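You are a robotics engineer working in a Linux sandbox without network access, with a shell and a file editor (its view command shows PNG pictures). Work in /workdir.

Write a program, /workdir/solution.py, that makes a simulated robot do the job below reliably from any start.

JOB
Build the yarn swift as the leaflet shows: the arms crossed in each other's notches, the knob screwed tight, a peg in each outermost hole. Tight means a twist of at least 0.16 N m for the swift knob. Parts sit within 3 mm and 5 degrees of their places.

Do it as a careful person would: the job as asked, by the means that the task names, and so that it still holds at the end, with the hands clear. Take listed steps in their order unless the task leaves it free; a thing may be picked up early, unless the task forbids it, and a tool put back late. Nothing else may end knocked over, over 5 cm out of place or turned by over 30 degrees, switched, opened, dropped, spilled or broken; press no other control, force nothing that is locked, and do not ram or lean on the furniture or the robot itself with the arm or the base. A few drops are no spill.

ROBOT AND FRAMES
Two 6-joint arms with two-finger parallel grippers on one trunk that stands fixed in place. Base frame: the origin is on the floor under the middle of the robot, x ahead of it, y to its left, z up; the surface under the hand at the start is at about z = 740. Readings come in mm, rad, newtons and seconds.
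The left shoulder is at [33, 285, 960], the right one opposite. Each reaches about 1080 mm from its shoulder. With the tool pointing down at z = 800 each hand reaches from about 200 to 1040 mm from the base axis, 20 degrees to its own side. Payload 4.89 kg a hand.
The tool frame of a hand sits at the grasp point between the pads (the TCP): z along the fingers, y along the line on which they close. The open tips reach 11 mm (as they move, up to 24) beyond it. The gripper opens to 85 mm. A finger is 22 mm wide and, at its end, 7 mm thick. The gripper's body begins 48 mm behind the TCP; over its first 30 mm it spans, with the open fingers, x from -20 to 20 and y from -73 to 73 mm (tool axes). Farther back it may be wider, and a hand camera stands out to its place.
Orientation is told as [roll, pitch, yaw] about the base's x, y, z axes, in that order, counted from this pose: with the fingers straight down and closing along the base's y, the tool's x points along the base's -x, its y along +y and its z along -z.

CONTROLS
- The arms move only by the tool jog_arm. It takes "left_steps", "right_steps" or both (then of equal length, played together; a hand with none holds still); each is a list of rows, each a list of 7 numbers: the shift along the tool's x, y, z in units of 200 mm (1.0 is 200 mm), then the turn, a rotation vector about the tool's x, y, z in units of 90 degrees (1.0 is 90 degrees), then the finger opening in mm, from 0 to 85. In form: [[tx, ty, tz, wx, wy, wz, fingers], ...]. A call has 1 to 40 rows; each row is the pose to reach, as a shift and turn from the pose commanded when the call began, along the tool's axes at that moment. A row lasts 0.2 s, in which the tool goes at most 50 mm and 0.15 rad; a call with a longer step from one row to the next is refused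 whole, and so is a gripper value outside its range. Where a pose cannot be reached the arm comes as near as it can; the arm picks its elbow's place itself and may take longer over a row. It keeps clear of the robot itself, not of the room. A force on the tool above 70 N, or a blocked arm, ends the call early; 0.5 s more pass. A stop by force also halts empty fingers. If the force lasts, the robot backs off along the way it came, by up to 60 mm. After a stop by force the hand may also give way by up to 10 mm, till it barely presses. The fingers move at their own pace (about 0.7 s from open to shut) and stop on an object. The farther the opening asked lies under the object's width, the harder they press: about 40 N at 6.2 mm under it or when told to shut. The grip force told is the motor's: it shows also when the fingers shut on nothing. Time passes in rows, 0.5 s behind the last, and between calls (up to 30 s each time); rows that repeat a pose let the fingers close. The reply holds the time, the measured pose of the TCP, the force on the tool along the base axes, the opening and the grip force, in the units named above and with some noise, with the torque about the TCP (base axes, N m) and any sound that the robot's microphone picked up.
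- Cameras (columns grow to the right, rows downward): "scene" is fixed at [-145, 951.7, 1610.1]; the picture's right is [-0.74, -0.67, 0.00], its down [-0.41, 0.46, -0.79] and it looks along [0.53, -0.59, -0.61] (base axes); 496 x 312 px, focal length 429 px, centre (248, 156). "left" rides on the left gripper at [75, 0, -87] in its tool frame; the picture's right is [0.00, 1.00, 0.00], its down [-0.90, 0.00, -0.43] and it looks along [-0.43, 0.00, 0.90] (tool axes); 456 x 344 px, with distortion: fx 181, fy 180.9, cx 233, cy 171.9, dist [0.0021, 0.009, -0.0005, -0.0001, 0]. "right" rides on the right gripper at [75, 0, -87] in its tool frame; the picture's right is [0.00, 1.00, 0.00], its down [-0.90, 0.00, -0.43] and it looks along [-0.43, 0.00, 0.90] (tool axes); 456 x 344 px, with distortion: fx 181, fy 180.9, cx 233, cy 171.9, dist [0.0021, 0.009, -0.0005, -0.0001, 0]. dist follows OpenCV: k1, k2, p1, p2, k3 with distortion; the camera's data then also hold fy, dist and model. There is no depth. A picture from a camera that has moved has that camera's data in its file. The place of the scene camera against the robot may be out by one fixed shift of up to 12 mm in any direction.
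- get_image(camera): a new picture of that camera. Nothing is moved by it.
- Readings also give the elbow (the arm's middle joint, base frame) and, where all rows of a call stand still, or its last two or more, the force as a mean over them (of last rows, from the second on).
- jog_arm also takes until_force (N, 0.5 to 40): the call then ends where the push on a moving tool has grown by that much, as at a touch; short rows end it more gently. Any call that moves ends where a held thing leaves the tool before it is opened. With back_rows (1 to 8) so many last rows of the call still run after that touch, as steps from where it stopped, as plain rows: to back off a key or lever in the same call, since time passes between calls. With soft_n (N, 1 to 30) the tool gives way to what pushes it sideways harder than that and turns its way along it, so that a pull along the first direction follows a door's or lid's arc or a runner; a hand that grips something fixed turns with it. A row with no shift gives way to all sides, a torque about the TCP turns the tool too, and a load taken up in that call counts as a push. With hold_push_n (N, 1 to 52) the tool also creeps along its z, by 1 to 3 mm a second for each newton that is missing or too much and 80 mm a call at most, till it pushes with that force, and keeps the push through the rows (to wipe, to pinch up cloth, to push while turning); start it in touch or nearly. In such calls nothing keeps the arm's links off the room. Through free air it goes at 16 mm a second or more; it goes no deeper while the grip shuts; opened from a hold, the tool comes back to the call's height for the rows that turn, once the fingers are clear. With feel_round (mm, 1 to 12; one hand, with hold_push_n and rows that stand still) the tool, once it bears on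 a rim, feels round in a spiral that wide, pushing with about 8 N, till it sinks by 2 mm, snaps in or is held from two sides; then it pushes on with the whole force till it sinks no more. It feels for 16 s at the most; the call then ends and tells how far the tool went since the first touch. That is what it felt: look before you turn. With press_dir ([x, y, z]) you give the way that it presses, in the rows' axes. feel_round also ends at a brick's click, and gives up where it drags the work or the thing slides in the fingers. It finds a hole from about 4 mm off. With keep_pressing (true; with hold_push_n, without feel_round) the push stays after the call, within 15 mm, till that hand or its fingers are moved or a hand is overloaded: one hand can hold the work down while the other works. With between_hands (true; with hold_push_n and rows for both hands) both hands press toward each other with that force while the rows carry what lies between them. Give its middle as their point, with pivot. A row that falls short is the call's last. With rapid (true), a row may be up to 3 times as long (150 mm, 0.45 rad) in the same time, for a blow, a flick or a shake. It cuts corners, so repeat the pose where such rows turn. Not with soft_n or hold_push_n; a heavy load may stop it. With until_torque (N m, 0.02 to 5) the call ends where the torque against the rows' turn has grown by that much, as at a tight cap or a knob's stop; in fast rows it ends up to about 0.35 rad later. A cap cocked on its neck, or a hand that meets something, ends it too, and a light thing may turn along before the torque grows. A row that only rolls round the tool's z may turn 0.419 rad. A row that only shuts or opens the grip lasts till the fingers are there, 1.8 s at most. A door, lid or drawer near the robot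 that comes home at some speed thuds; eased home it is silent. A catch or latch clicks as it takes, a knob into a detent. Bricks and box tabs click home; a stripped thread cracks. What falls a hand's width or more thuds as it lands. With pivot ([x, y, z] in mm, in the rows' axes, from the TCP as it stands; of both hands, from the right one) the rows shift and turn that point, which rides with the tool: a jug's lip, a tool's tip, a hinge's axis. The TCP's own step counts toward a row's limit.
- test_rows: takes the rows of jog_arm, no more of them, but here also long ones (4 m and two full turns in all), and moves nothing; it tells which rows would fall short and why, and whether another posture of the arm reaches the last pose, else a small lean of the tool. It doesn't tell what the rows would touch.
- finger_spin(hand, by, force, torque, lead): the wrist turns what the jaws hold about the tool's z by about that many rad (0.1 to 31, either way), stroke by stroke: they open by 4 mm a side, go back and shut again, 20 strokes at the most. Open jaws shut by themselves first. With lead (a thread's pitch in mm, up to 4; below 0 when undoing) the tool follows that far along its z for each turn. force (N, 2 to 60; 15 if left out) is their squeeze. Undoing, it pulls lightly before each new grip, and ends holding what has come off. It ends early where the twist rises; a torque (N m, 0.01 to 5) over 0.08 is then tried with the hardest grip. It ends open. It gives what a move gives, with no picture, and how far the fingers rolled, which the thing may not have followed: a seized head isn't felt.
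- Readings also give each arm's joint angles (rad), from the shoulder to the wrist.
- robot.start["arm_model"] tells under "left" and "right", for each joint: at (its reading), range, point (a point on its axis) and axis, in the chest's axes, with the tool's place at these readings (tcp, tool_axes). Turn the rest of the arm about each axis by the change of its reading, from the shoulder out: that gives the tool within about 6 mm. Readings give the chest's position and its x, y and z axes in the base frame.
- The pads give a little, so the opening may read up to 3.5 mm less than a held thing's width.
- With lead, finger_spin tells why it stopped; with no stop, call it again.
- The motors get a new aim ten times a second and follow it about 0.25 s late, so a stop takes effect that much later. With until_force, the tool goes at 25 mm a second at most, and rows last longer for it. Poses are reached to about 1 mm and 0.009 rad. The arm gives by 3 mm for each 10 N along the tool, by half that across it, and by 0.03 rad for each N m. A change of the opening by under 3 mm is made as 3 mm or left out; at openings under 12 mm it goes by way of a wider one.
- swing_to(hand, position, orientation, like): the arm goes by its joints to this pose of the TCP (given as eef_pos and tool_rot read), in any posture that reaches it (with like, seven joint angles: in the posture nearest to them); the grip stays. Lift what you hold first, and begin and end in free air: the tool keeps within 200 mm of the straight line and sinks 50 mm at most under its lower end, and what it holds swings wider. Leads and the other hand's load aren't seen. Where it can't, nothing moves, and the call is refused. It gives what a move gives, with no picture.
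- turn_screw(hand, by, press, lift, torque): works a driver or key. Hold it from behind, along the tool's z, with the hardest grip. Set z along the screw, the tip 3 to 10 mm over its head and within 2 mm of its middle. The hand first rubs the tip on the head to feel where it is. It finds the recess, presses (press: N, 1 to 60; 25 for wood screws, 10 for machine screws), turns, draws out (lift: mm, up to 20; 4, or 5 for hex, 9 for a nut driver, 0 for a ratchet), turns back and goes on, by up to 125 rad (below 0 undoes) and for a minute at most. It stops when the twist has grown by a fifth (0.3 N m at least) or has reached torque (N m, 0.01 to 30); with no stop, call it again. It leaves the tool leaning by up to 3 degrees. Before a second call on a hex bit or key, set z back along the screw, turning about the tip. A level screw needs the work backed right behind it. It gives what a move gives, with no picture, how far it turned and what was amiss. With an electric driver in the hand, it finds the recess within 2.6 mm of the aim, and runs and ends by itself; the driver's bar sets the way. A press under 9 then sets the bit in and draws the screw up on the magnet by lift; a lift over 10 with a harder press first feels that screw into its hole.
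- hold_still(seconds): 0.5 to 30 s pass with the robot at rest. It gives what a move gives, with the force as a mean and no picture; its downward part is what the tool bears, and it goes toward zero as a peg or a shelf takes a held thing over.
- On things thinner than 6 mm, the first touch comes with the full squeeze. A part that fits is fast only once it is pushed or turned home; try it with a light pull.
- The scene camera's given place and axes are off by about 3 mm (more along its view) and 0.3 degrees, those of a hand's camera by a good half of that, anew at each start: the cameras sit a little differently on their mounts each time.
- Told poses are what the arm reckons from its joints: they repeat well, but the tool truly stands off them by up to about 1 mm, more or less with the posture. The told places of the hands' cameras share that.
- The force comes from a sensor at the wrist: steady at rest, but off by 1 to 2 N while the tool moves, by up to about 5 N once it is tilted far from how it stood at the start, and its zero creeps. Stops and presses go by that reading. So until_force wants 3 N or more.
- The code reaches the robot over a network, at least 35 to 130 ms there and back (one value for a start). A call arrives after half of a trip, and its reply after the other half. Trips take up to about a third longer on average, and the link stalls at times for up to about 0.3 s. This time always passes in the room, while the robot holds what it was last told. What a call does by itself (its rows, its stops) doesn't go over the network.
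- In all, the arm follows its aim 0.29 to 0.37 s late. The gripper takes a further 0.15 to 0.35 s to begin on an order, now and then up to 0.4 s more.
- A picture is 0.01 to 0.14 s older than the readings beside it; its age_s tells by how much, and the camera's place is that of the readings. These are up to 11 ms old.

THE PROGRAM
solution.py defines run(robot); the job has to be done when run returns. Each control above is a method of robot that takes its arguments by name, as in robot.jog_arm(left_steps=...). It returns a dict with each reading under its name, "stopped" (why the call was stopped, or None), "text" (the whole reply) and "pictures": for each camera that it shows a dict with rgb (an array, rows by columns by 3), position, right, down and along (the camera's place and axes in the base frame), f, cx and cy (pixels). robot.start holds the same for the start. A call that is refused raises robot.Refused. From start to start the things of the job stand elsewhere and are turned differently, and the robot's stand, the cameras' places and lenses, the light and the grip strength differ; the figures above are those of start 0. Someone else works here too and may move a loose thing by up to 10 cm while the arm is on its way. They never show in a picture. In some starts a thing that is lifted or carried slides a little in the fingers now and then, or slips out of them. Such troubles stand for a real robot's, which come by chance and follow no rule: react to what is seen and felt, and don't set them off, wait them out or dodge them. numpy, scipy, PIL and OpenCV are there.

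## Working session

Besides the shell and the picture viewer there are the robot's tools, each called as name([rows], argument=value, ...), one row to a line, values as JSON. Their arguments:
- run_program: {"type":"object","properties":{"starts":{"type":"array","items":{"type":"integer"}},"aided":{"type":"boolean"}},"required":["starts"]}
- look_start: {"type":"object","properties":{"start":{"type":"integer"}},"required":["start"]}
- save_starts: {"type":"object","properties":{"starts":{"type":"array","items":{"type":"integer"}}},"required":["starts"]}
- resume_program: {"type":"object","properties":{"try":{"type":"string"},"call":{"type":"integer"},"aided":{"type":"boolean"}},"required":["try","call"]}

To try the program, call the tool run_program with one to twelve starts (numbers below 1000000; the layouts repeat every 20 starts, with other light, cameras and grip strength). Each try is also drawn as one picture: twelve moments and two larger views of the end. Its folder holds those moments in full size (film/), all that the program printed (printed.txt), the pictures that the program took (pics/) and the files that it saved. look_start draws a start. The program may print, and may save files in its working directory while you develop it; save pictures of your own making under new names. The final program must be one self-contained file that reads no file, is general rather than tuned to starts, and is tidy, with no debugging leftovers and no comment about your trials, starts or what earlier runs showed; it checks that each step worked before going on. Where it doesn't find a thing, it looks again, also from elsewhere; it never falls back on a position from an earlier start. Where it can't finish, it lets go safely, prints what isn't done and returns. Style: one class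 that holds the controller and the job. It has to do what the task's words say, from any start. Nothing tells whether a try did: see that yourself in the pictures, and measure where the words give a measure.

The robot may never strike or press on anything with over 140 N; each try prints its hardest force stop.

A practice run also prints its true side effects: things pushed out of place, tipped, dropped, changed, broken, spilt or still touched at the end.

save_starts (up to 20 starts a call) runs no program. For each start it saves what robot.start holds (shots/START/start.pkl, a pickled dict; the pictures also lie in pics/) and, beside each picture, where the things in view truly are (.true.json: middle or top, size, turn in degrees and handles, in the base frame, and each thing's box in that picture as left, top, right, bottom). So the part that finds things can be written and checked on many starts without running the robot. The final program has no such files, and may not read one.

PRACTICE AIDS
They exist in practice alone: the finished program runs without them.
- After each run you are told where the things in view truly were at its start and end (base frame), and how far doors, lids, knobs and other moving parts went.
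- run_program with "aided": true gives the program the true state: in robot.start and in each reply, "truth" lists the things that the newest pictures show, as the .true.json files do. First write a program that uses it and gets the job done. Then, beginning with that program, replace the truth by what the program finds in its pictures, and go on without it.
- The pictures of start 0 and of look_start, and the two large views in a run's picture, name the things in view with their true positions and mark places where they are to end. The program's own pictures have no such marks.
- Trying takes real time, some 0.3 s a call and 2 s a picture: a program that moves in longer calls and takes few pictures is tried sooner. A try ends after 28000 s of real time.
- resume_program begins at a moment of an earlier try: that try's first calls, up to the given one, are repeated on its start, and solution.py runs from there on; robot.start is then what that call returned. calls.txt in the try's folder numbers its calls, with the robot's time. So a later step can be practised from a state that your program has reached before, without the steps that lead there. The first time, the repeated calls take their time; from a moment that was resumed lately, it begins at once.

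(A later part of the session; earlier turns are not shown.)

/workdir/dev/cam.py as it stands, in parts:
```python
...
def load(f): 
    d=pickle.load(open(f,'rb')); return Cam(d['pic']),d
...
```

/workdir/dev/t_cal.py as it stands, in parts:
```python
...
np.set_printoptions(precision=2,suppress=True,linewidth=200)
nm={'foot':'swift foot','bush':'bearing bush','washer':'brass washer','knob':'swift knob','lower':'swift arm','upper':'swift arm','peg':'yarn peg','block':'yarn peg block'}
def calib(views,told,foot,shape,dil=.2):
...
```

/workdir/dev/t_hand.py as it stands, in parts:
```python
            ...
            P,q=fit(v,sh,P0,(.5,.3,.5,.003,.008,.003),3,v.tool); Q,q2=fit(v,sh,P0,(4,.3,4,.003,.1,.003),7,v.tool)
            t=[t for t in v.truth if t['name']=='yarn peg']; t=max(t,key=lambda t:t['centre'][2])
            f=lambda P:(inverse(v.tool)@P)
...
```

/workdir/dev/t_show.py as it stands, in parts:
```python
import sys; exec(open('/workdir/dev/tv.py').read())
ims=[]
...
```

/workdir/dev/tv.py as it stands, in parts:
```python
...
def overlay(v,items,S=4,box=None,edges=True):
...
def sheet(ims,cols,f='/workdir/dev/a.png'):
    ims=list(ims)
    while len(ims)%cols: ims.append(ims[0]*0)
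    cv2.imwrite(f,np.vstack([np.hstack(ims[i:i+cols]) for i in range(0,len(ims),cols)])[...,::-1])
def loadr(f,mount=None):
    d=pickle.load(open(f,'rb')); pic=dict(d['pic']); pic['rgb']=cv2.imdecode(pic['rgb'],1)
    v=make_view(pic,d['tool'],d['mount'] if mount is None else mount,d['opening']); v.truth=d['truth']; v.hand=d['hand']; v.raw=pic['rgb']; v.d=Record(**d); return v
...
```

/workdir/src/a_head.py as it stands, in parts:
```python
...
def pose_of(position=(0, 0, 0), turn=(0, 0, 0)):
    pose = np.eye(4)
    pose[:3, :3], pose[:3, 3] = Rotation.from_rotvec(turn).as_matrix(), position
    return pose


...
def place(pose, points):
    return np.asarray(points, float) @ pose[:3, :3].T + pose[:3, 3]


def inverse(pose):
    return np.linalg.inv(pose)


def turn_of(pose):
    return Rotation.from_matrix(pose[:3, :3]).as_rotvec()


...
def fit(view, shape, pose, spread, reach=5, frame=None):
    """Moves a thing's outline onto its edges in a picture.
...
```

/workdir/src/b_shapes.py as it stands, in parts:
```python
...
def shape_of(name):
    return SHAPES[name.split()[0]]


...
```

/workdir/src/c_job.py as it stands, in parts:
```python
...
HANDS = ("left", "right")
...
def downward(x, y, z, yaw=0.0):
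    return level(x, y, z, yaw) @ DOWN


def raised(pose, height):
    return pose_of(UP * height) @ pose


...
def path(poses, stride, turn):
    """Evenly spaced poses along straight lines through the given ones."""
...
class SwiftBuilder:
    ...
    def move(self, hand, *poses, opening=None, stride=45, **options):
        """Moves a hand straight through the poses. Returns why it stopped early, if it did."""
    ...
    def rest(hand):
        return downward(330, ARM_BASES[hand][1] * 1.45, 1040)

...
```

View /workdir/dev/a.png

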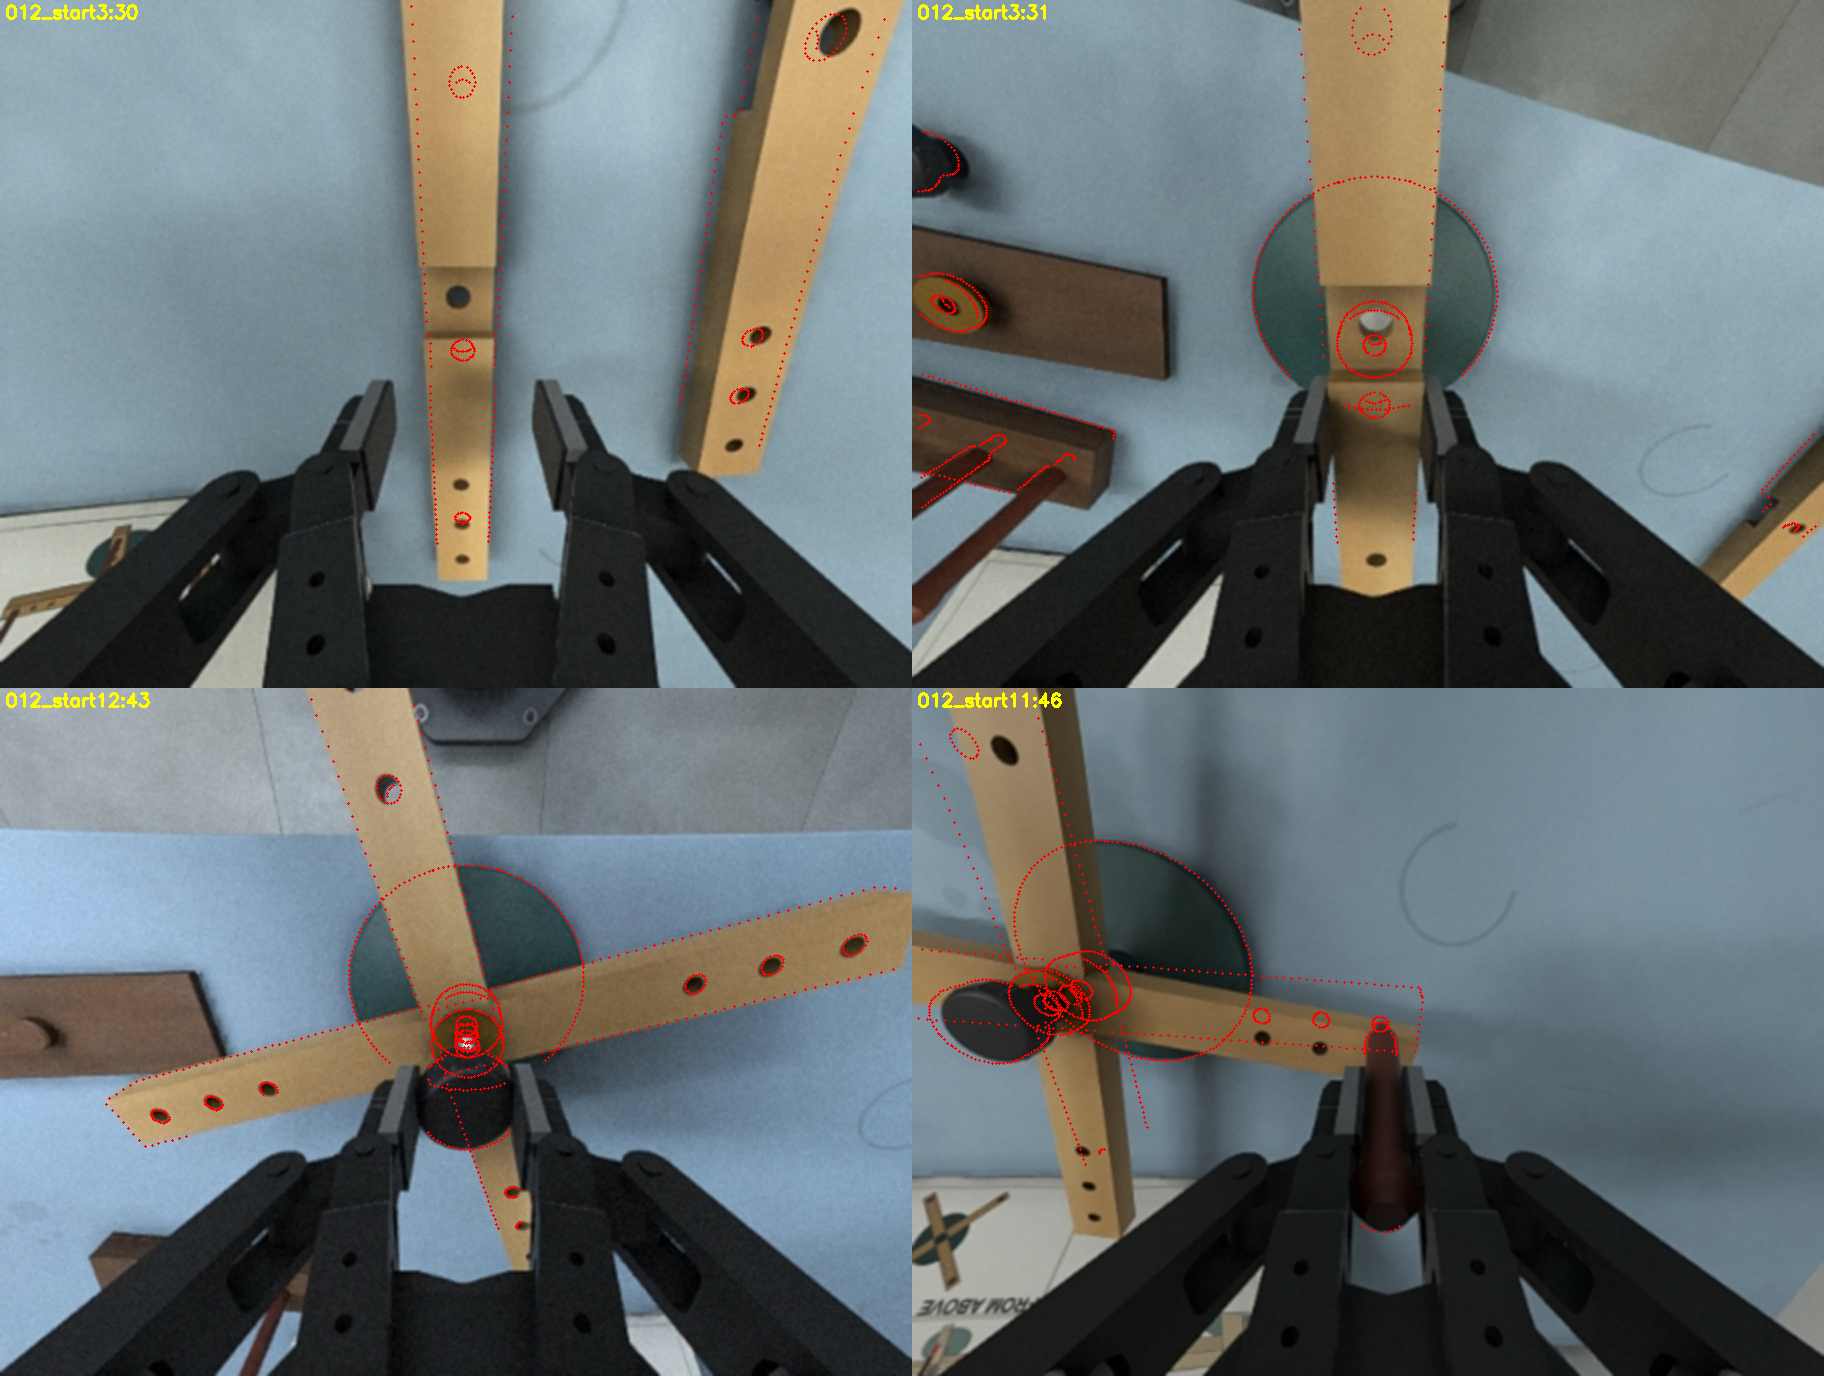

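```bash
cd /workdir && cat > dev/t_trouble.py <<'EOF'
import sys; exec(open('/workdir/dev/tv.py').read())
NM={'foot':'swift foot','bush':'bearing bush','washer':'brass washer','knob':'swift knob','lower':'swift arm','upper':'swift arm','peg':'yarn peg','block':'yarn peg block'}
for run in sys.argv[1:]:
  for r in sorted(glob.glob(f'/workdir/runs/{run}*')):
    out=[]; seen={}
    for f in sorted(glob.glob(r+'/v*.pkl')):
        d=Record(**pickle.load(open(f,'rb')))
        if not d.truth: continue
        if d.load:
            n=d.load['name']; sh=shape_of(n); h=sh.bulk[:,2].max()/2
            c=[(np.linalg.norm(place(inverse(d.tool),t['centre'])),t) for t in d.truth if t['name']==NM[n.split()[0]]]
            if c:
                t=min(c,key=lambda c:c[0])[1]; l=place(inverse(d.tool),t['centre']); nom=np.array([np.sign(l[0])*sh.grasp[0],0,sh.grasp[2]-h])
                tilt=min(t['tilt'],180-t['tilt'])
                if np.abs(l-nom).max()>1.6 or tilt>1: out.append(f"{f[-7:-4]} {n} slid {(l-nom).round(1)} tilt {tilt} tool {np.degrees(np.arccos(-d.tool[2,2])):.0f}")
        for t in d.truth:
            k=t['name']+(str(round(t['tilt']/180)) if 'arm' in t['name'] else '')
            if 'yarn peg'==k or 'reel' in k: continue
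            if k in seen and np.linalg.norm(np.subtract(t['centre'],seen[k]))>4 and t['centre'][2]<790 and seen[k][2]<790: out.append(f"{f[-7:-4]} {k} moved {np.subtract(t['centre'],seen[k])} {d.who}")
            seen[k]=t['centre']
    print(r.split('/')[-1],*out,sep='\n   ')
EOF
python3 dev/t_trouble.py 012
```

```text
012_start1
   014 swift foot moved [-20. -20.   0.] stand_foot/locate
012_start10
   014 swift foot moved [-160.  -59.    0.] stand_foot/locate
   025 bush slid [1.7 0.1 0.6] tilt 0 tool 0
   037 washer slid [ 2.1 -0.1 -0. ] tilt 1 tool 0
   050 peg 1 slid [ 1.6 -0.2 -0.3] tilt 0 tool 0
012_start11
   014 swift foot moved [-30.  -9.   0.] stand_foot/locate
012_start12
   014 swift foot moved [-180. -150.    0.] stand_foot/locate
   016 swift foot moved [-36.  43.   0.] stand_foot/calibrate/locate
   017 swift foot moved [-24.  30.   0.] stand_foot/calibrate/locate
   043 knob slid [ 0.6 -0.3  0.2] tilt 8 tool 0
   044 knob slid [-0.2 -1.1  0.3] tilt 8 tool 0
   045 knob slid [-0.2 -1.1  0.4] tilt 8 tool 0
   046 knob slid [ 0.1 -0.3 -0.7] tilt 8 tool 1
   047 knob slid [ 0.5 -0.5 -0.5] tilt 8 tool 1
   048 knob slid [-0.8 -0.  -2.7] tilt 6 tool 1
012_start13
012_start14
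   025 lower slid [-0.4  0.4  3.7] tilt 0 tool 0
   029 upper slid [1.8 0.7 0.5] tilt 0 tool 0
012_start15
   021 bush slid [ 2.2  0.8 -0.4] tilt 0 tool 0
012_start3
   014 swift foot moved [-120.  -40.    0.] stand_foot/locate
   031 lower slid [30.2  0.3  0.2] tilt 0 tool 0
   032 lower slid [30.  -0.3  0.5] tilt 0 tool 0
   033 lower slid [30.6  0.4 -0.2] tilt 0 tool 0
   034 lower slid [30.7  0.2  0.6] tilt 0 tool 0
   035 lower slid [30.4  0.5  3.6] tilt 2 tool 0
   036 lower slid [30.4  0.7  3.7] tilt 1 tool 1
012_start4
   014 swift foot moved [ -60. -150.    0.] stand_foot/locate
   033 upper slid [-0.1  1.1  6.1] tilt 4 tool 0
   045 peg 0 slid [ 2.  -0.4  0.5] tilt 0 tool 0
   059 peg 3 slid [-2.2  1.1  0.2] tilt 0 tool 0
012_start5
   055 peg 3 slid [-0.2  0.1  3.9] tilt 0 tool 0
012_start8
012_start9
   014 swift foot moved [-40. -11.   0.] stand_foot/locate
   029 lower slid [-2.5 -1.3 -0.3] tilt 0 tool 0
```

```bash
cd /workdir/runs && for k in "in hand" confirm; do for p in bush lower upper washer knob peg; do echo "$p $k:" $(grep -h "$p.* $k" 012*/log.txt | awk '{print $NF}' | sort -n | tr '\n' ' '); done; done; grep -h "^short" 012*/log.txt | awk '{print $2}' | sort -n | tr '\n' ' '; grep -h "rose to" 012*/log.txt | grep ^spin; grep -h "knob confirm" 012*/log.txt | cut -d']' -f2-;  grep -h "lower respot\|upper respot" 012*/log.txt | cut -d']' -f2- | awk '{printf "%s;",$0}'
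```

```text
bush in hand: 0.8 0.81 0.83 0.84 0.84 0.84 0.85 0.85 0.86 0.86 0.87 0.89
lower in hand: 0.4 0.41 0.42 0.43 0.43 0.44 0.88 0.88 0.9 0.91 0.91 0.93 0.97 0.99 1.0 1.0
upper in hand: 0.93 0.94 0.94 0.94 0.95 0.95 0.95 0.96 0.96 0.97
washer in hand: 0.62 0.63 0.64 0.7 0.7 0.75 0.79
knob in hand: 0.84 0.84 0.87 0.87 0.88 0.88 0.95 0.97 0.99 1.0 1.0 1.0
peg in hand: 0.76 0.8 0.86 0.87 0.88 0.9 0.9 0.93 0.93 0.94 0.94 0.95 0.95 0.95 0.95 0.95 0.95 0.95 0.95 0.95 0.95 0.95 0.97 0.98 0.98 1.0 1.0 1.0 1.0 1.0 1.0 1.0
bush confirm: 0.7 0.71 0.72 0.72 0.73 0.73 0.75 0.75 0.76 0.77 0.78 0.79
lower confirm: 0.96 0.97 0.97 0.97 0.97 0.98 0.98 0.98 0.99 0.99
upper confirm: 0.85 0.85 0.85 0.86 0.87 0.88 0.88 0.89 0.89
washer confirm: 0.71 0.73 0.76 0.78 0.78 0.78 0.8
knob confirm: 0.83 0.86 0.89 0.89 0.92 0.92
peg confirm: 0.1 0.12 0.28 0.31 0.76 0.79 0.79 0.81 0.85 0.88 0.92 0.93 0.95 0.97 0.97 0.97 0.97 0.97 0.97 0.98 0.98 0.98 0.99 0.99
-1.7 -0.8 -0.7 -0.6 -0.6 -0.5 -0.5 -0.4 -0.3 -0.3 -0.3 -0.2 -0.2 -0.2 -0.2 -0.2 -0.2 -0.1 -0.1 -0.1 -0.1 -0.1 -0.1 -0.1 -0.1 -0.1 -0.1 -0.0 -0.0 0.0 0.0 0.0 0.1 0.1 0.1 0.1 0.1 0.2 0.2 0.2 0.2 0.2 0.2 0.3 0.3 0.3 0.3 0.3 0.3 0.3 0.3 0.3 0.4 0.4 0.4 0.4 0.5 0.5 0.5 0.5 0.6 0.6 0.6 0.6 0.7 0.7 0.7 1.0 4.4 4.4 4.4 4.5 4.5 5.7 13.2 35.3 35.7 35.8 36.2 36.3 36.4 spin 37.3 [544.9, 112.2, 858.7] [0.002, 0.003, 1.103] the twist at the wrist rose to the torque asked for
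spin 37.4 [587.4, 77.5, 859.8] [0.0, -0.005, 0.888] the twist at the wrist rose to the torque asked for
spin 37.5 [607.1, 51.0, 859.8] [0.003, 0.005, 0.965] the twist at the wrist rose to the torque asked for
spin 37.5 [584.9, 81.8, 858.6] [-0.002, 0.003, 0.686] the twist at the wrist rose to the torque asked for
spin 37.3 [577.7, 30.3, 857.3] [0.003, 0.003, 0.3] the twist at the wrist rose to the torque asked for
spin 37.7 [447.8, 166.2, 858.3] [-0.014, -0.009, 0.979] the twist at the wrist rose to the torque asked for
 knob confirm [ 0.1 -0.5 81.1] [-1.1 -1.  -2.7] 0.1 0.89
 knob confirm [-0.1 -0.8 83.2] [ 0.9 -0.4 -1.3] 0.3 0.92
 knob confirm [-1.8  0.  82.1] [ 0.1 -0.3 -2. ] 0.5 0.89
 knob confirm [-0.5  0.  82.1] [-0.2  0.  -1.5] 0.3 0.92
 knob confirm [ 0.1  0.5 80.5] [-0.1 -0.3 -0.7] 0.5 0.86
 knob confirm [ 0.9  0.1 80.8] [-0.5  0.3 -1.9] 1.0 0.83
 lower respot [0. 3. 0.] 0.96; upper respot [0. 6. 0.] 0.98; lower respot [0. 0. 0.] 0.96; upper respot [6. 3. 0.] 0.95; lower respot [6. 0. 0.] 0.96; upper respot [6. 0. 0.] 0.96; lower respot [0. 3. 0.] 0.98; upper respot [0. 6. 0.] 0.98; lower respot [3. 0. 0.] 0.95; upper respot [0. 0. 0.] 0.96; lower respot [3. 3. 0.] 0.92; upper respot [3. 0. 0.] 0.97; lower respot [3. 0. 0.] 0.93; lower respot [ 36. 129.   0.] 0.97; lower respot [ -12. -126.    0.] 0.96; lower respot [6. 3. 0.] 0.95; upper respot [6. 0. 0.] 0.97; lower respot [0. 0. 0.] 0.96; upper respot [0. 0. 0.] 0.97; lower respot [6. 3. 0.] 0.97; upper respot [0. 0. 0.] 0.97; lower respot [3. 0. 0.] 0.97; upper respot [3. 0. 0.] 0.94;
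```

```bash
cd /workdir && cat > dev/t_h3.py <<'EOF'
import sys; exec(open('/workdir/dev/tv.py').read())
import time
ims=[]
for a in sys.argv[1:]:
    r,n=a.split(':'); v=loadr(glob.glob(f'/workdir/runs/{r}/v{int(n):03d}.pkl')[0]); d=v.d
    sh=shape_of(d.load['name']); L=d.load['pose']; fr=v.tool@pose_of((0,0,15))
    for spread in ((.6,1,3,.003,.015,.003),(.6,1,3,.003,.1,.003),(.6,1,3,.1,.1,.003),(4,1,4,.1,.1,.003)):
      res=[]
      for lean in (0,-.12,.12):
        t0=time.time(); p,q=fit(v,sh,fr@pose_of(turn=(0,lean,0))@inverse(fr)@v.tool@L,spread,3,fr); l=inverse(v.tool)@p
        res.append((q,l,p))
      q,l,p=max(res,key=lambda r:r[0])
      print(a,d.load['name'],spread,l[:3,3].round(1),np.degrees(l[:2,2]).round(1),round(q,2),[round(r[0],2) for r in res],round(time.time()-t0,3))
    ims.append(overlay(v,[(sh,p)],5,450))
sheet(ims,4)
EOF
python3 dev/t_h3.py 012_start12:43 012_start12:45 012_start4:33 012_start11:42; tail -9 runs/011_start4/printed.txt | cut -c1-260; python3 -c "
import pickle
s=pickle.load(open('shots/4/start.pkl','rb'))
for h in ('left','right'):
    m=s['arm_model'][h]; print(m if not isinstance(m,dict) else {k:v for k,v in m.items()})
"
```

```text
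012_start12:43 knob (0.6, 1, 3, 0.003, 0.015, 0.003) [-2.1 -1.3 35.5] [6.9 0. ] 0.84 [0.74, 0.84, 0.76] 0.01
012_start12:43 knob (0.6, 1, 3, 0.003, 0.1, 0.003) [-2.1 -1.4 35.5] [6.8 0. ] 0.84 [0.83, 0.84, 0.71] 0.011
012_start12:43 knob (0.6, 1, 3, 0.1, 0.1, 0.003) [ 0.4 -3.6 34.8] [-0.6  7.8] 0.98 [0.98, 0.84, 0.98] 0.011
012_start12:43 knob (4, 1, 4, 0.1, 0.1, 0.003) [ 0.1 -3.4 35. ] [-0.1  7.2] 0.98 [0.98, 0.84, 0.93] 0.01
012_start12:45 knob (0.6, 1, 3, 0.003, 0.015, 0.003) [-0.1 -1.4 35.3] [0.4 0. ] 0.88 [0.88, 0.86, 0.71] 0.011
012_start12:45 knob (0.6, 1, 3, 0.003, 0.1, 0.003) [-2.3 -1.5 35.7] [6.6 0. ] 0.86 [0.85, 0.86, 0.77] 0.011
012_start12:45 knob (0.6, 1, 3, 0.1, 0.1, 0.003) [ 0.2 -3.3 35. ] [-0.7  6.7] 0.98 [0.95, 0.86, 0.98] 0.011
012_start12:45 knob (4, 1, 4, 0.1, 0.1, 0.003) [ 0.1 -3.3 35.1] [-0.6  6.7] 0.98 [0.95, 0.86, 0.98] 0.011
012_start4:33 upper (0.6, 1, 3, 0.003, 0.015, 0.003) [31.5  0.5 30.8] [ 5.8 -0. ] 0.84 [0.41, 0.84, 0.27] 0.015
012_start4:33 upper (0.6, 1, 3, 0.003, 0.1, 0.003) [31.8  0.6 31.3] [ 4. -0.] 0.95 [0.67, 0.95, 0.68] 0.016
012_start4:33 upper (0.6, 1, 3, 0.1, 0.1, 0.003) [31.8  0.6 31.3] [ 4.  -0.3] 0.94 [0.67, 0.94, 0.52] 0.017
012_start4:33 upper (4, 1, 4, 0.1, 0.1, 0.003) [31.9  0.6 31.2] [ 4.  -0.3] 0.94 [0.7, 0.94, 0.71] 0.015
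012_start11:42 knob (0.6, 1, 3, 0.003, 0.015, 0.003) [-0.4  0.8 35.7] [-0.1 -0. ] 1.0 [1.0, 0.91, 0.73] 0.01
012_start11:42 knob (0.6, 1, 3, 0.003, 0.1, 0.003) [-1.4  0.8 36. ] [ 2.5 -0. ] 1.0 [1.0, 1.0, 1.0] 0.01
012_start11:42 knob (0.6, 1, 3, 0.1, 0.1, 0.003) [-1.4  0.9 36. ] [ 2.5 -0.2] 1.0 [0.99, 1.0, 1.0] 0.01
012_start11:42 knob (4, 1, 4, 0.1, 0.1, 0.003) [-0.4  1.1 35.9] [-0.7 -0.9] 1.0 [1.0, 0.97, 1.0] 0.009
move [ 535.5  131.  1000. ] {} left -> [535.6, 130.9, 999.8] [0.0, -0.499, -0.002] F [-2.2, -1.9, 0.2] T [0.21, -0.26, 0.11] op 85.1 0.0 t 75.8 []
move [ 420.  500. 1040.] {} left -> [419.3, 499.6, 1039.9] [-0.002, -0.005, -0.003] F [0.3, -0.2, -0.1] T [0.03, 0.05, 0.0] op 85.1 0.1 t 78.3 []
[300, -316, 900] every row is in reach
[260, -350, 900] right hand would fall short: row 1 (row 1: the arm would meet the robot's body; short by 5.0 mm and 0.0 rad; no clear posture reaches the last pose from here; it does with the tool turned by [-0.262, 
[230, -420, 900] right hand would fall short: row 1 (row 1: the arm would meet the robot's body; short by 34.0 mm and 0.0 rad; no clear posture reaches the last pose from here; it does with the tool turned by [-0.192,
[200, -420, 800] right hand would fall short: row 1 (row 1: the arm would meet the robot's body; short by 93.0 mm and 0.0 rad; no clear posture reaches the last pose from here; it does with the tool turned by [0.0, 0.
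[250, -200, 900] every row is in reach
[200, 0, 900] every row is in reach
[300, -600, 800] every row is in reach
{'at': [-0.04503, 0.32219, 0.0, 1.52018, 1.84359, 1.57045, -0.04608], 'range': [[-2.96706, 2.96706], [-1.65806, 1.95477], [0.0, 0.0], [0.03491, 2.86234], [-1.15192, 4.76475], [-2.96706, 2.96706], [-3.05433, 3.05433]], 'point': [[60.0, 420.0, 0.0], [66.2, 282.1, 0.0], [66.2, 282.1, 0.0], [194.8, 419.1, 403.1], [572.0, 436.1, 297.9], [577.7, 309.2, 297.9], [677.8, 313.7, 198.0]], 'axis': [[0.0, 0.0, -1.0], [-0.0451, 0.999, 0.0], [0.0, 0.0, 0.0], [-0.0451, 0.999, 0.0], [0.0451, -0.999, 0.0], [0.999, 0.0451, 0.0011], [-0.0011, 0.0004, 1.0]], 'slides': [False, False, False, False, False, False, False], 'tcp': [677.9, 313.7, 56.0], 'tool_axes': [[-1.0, 0.001, -0.0011], [0.001, 1.0, -0.0004], [0.0011, -0.0004, -1.0]]}
{'at': [0.17837, 0.04416, 0.0, 1.81026, 1.85459, 1.57132, 0.17872], 'range': [[-2.96706, 2.96706], [-1.65806, 1.95477], [0.0, 0.0], [0.03491, 2.86234], [-1.15192, 4.76475], [-2.96706, 2.96706], [-3.05433, 3.05433]], 'point': [[60.0, -420.0, 0.0], [35.5, -284.2, 0.0], [35.5, -284.2, 0.0], [77.2, -409.8, 424.6], [447.6, -343.0, 314.9], [425.1, -218.0, 314.9], [523.5, -200.3, 214.9]], 'axis': [[0.0, 0.0, 1.0], [-0.1774, 0.9841, 0.0], [0.0, 0.0, 0.0], [-0.1774, 0.9841, 0.0], [0.1774, -0.9841, 0.0], [-0.9841, -0.1774, -0.0002], [0.0003, -0.0005, -1.0]], 'slides': [False, False, False, False, False, False, False], 'tcp': [523.6, -200.4, 72.9], 'tool_axes': [[-1.0, 0.0003, -0.0003], [0.0003, 1.0, -0.0005], [0.0003, -0.0005, -1.0]]}
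```

View /workdir/dev/a.png

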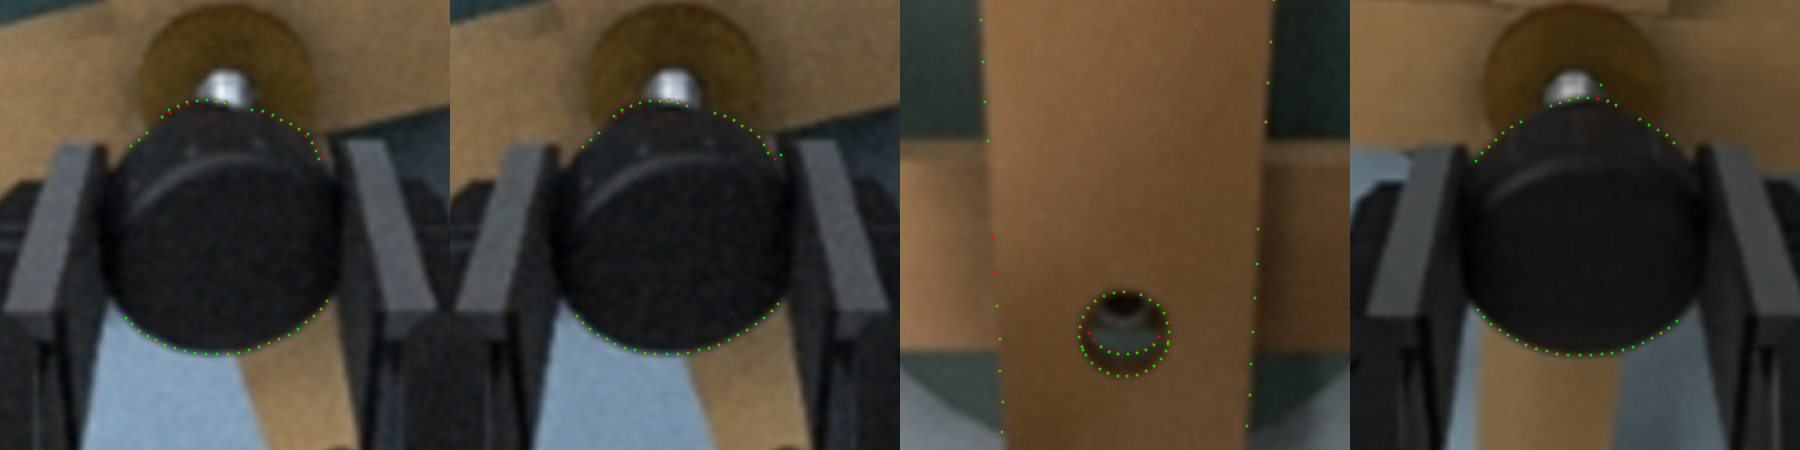

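```bash
cd /workdir && cat > dev/e8.py <<'EOF'
def run(robot):
    b=SwiftBuilder(robot)
    for h in HANDS: b.move(h,b.rest(h))
    def ok(h,*poses):
        rows=[np.r_[s[:3,3]/200,turn_of(s)/(np.pi/2),85].tolist() for s in (inverse(b.aim[h])@p for p in path([b.aim[h],*poses],400,1.0))]
        r=robot.test_rows(**{h+'_steps':rows}); return r
    f=open('log.txt','w')
    r=ok('right',downward(500,-300,800)); print({k:v for k,v in r.items()},file=f)
    r=ok('right',downward(250,-400,800)); print({k:v for k,v in r.items()},file=f)
    for az in (0,25,55):
      for yaw in (0,-60,-120,60,120):
        s=''
        for rad in (220,240,260,280,300):
            x,y=60+rad*np.cos(np.radians(az)),-420+rad*np.sin(np.radians(az))
            s+='o' if 'every row' in ok('right',downward(x,y,1000,np.radians(yaw)),downward(x,y,765,np.radians(yaw)))['text'] else '.'
        print(az,yaw,s,file=f)
    for p in ((300,-316),(310,-400),(400,-400),(300,-200)):
        print('left',p,[ 'every row' in ok('left',downward(*p,1000,np.radians(y)),downward(*p,770,np.radians(y)))['text'] for y in (0,-60,60)],file=f)
    for p in ((350,-100),(500,-200),(500,50),(700,50),(600,250),(750,-100)):
      for pitch,z in ((45,768),(-45,860)):
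        s=''
        for yaw in (-120,-90,-45,0,45,90,120):
            P=downward(*p,z,np.radians(yaw))@pose_of(turn=(0,np.radians(pitch),0))
            s+='o' if 'every row' in ok('right',downward(*p,1000,np.radians(yaw)),raised(P,100),P)['text'] else '.'
        print(p,pitch,P[2,0].round(2),s,file=f)
    f.close()
EOF
cat src/a_head.py src/b_shapes.py src/c_job.py dev/e8.py > solution.py
```

```text
(no output)
```

run_program(starts=[0])

```text
start 0: the program ran to its end; ended at 16 s after 175 calls; force stops 0; side effects: none; picture: runs/013_start0/film.png
truly, at the start (base frame, mm): 
truly, at the end (base frame, mm):
```

```bash
cd /workdir && cat runs/013_start0/log.txt | cut -c1-700
```

```text
{'stopped': None, 'text': 'every row is in reach', 'every row is in reach': '', 'pictures': {}}
{'stopped': None, 'text': "right hand would fall short: row 1 (row 1: the arm would meet the robot's body; short by 82.0 mm and 0.0 rad; another posture of the arm reaches the last pose)", 'right hand would fall short': "row 1 (row 1: the arm would meet the robot's body; short by 82.0 mm and 0.0 rad; another posture of the arm reaches the last pose)", 'pictures': {}}
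0 0 ...oo
0 -60 ...oo
0 -120 ...oo
0 60 ...oo
0 120 ...oo
25 0 ...oo
25 -60 ...oo
25 -120 ...oo
25 60 ...oo
25 120 ...oo
55 0 ...oo
55 -60 ....o
55 -120 ....o
55 60 ....o
55 120 ....o
left (300, -316) [False, False, False]
left (310, -400) [False, False, False]
left (400, -400) [False, False, False]
left (300, -200) [True, True, True]
(350, -100) 45 0.71 .oooooo
(350, -100) -45 -0.71 ooooooo
(500, -200) 45 0.71 ooooooo
(500, -200) -45 -0.71 ooooooo
(500, 50) 45 0.71 ooooooo
(500, 50) -45 -0.71 ooooooo
(700, 50) 45 0.71 ooo..oo
(700, 50) -45 -0.71 ..ooooo
(600, 250) 45 0.71 ooo....
(600, 250) -45 -0.71 ..ooooo
(750, -100) 45 0.71 ooo..oo
(750, -100) -45 -0.71 .oooooo
```

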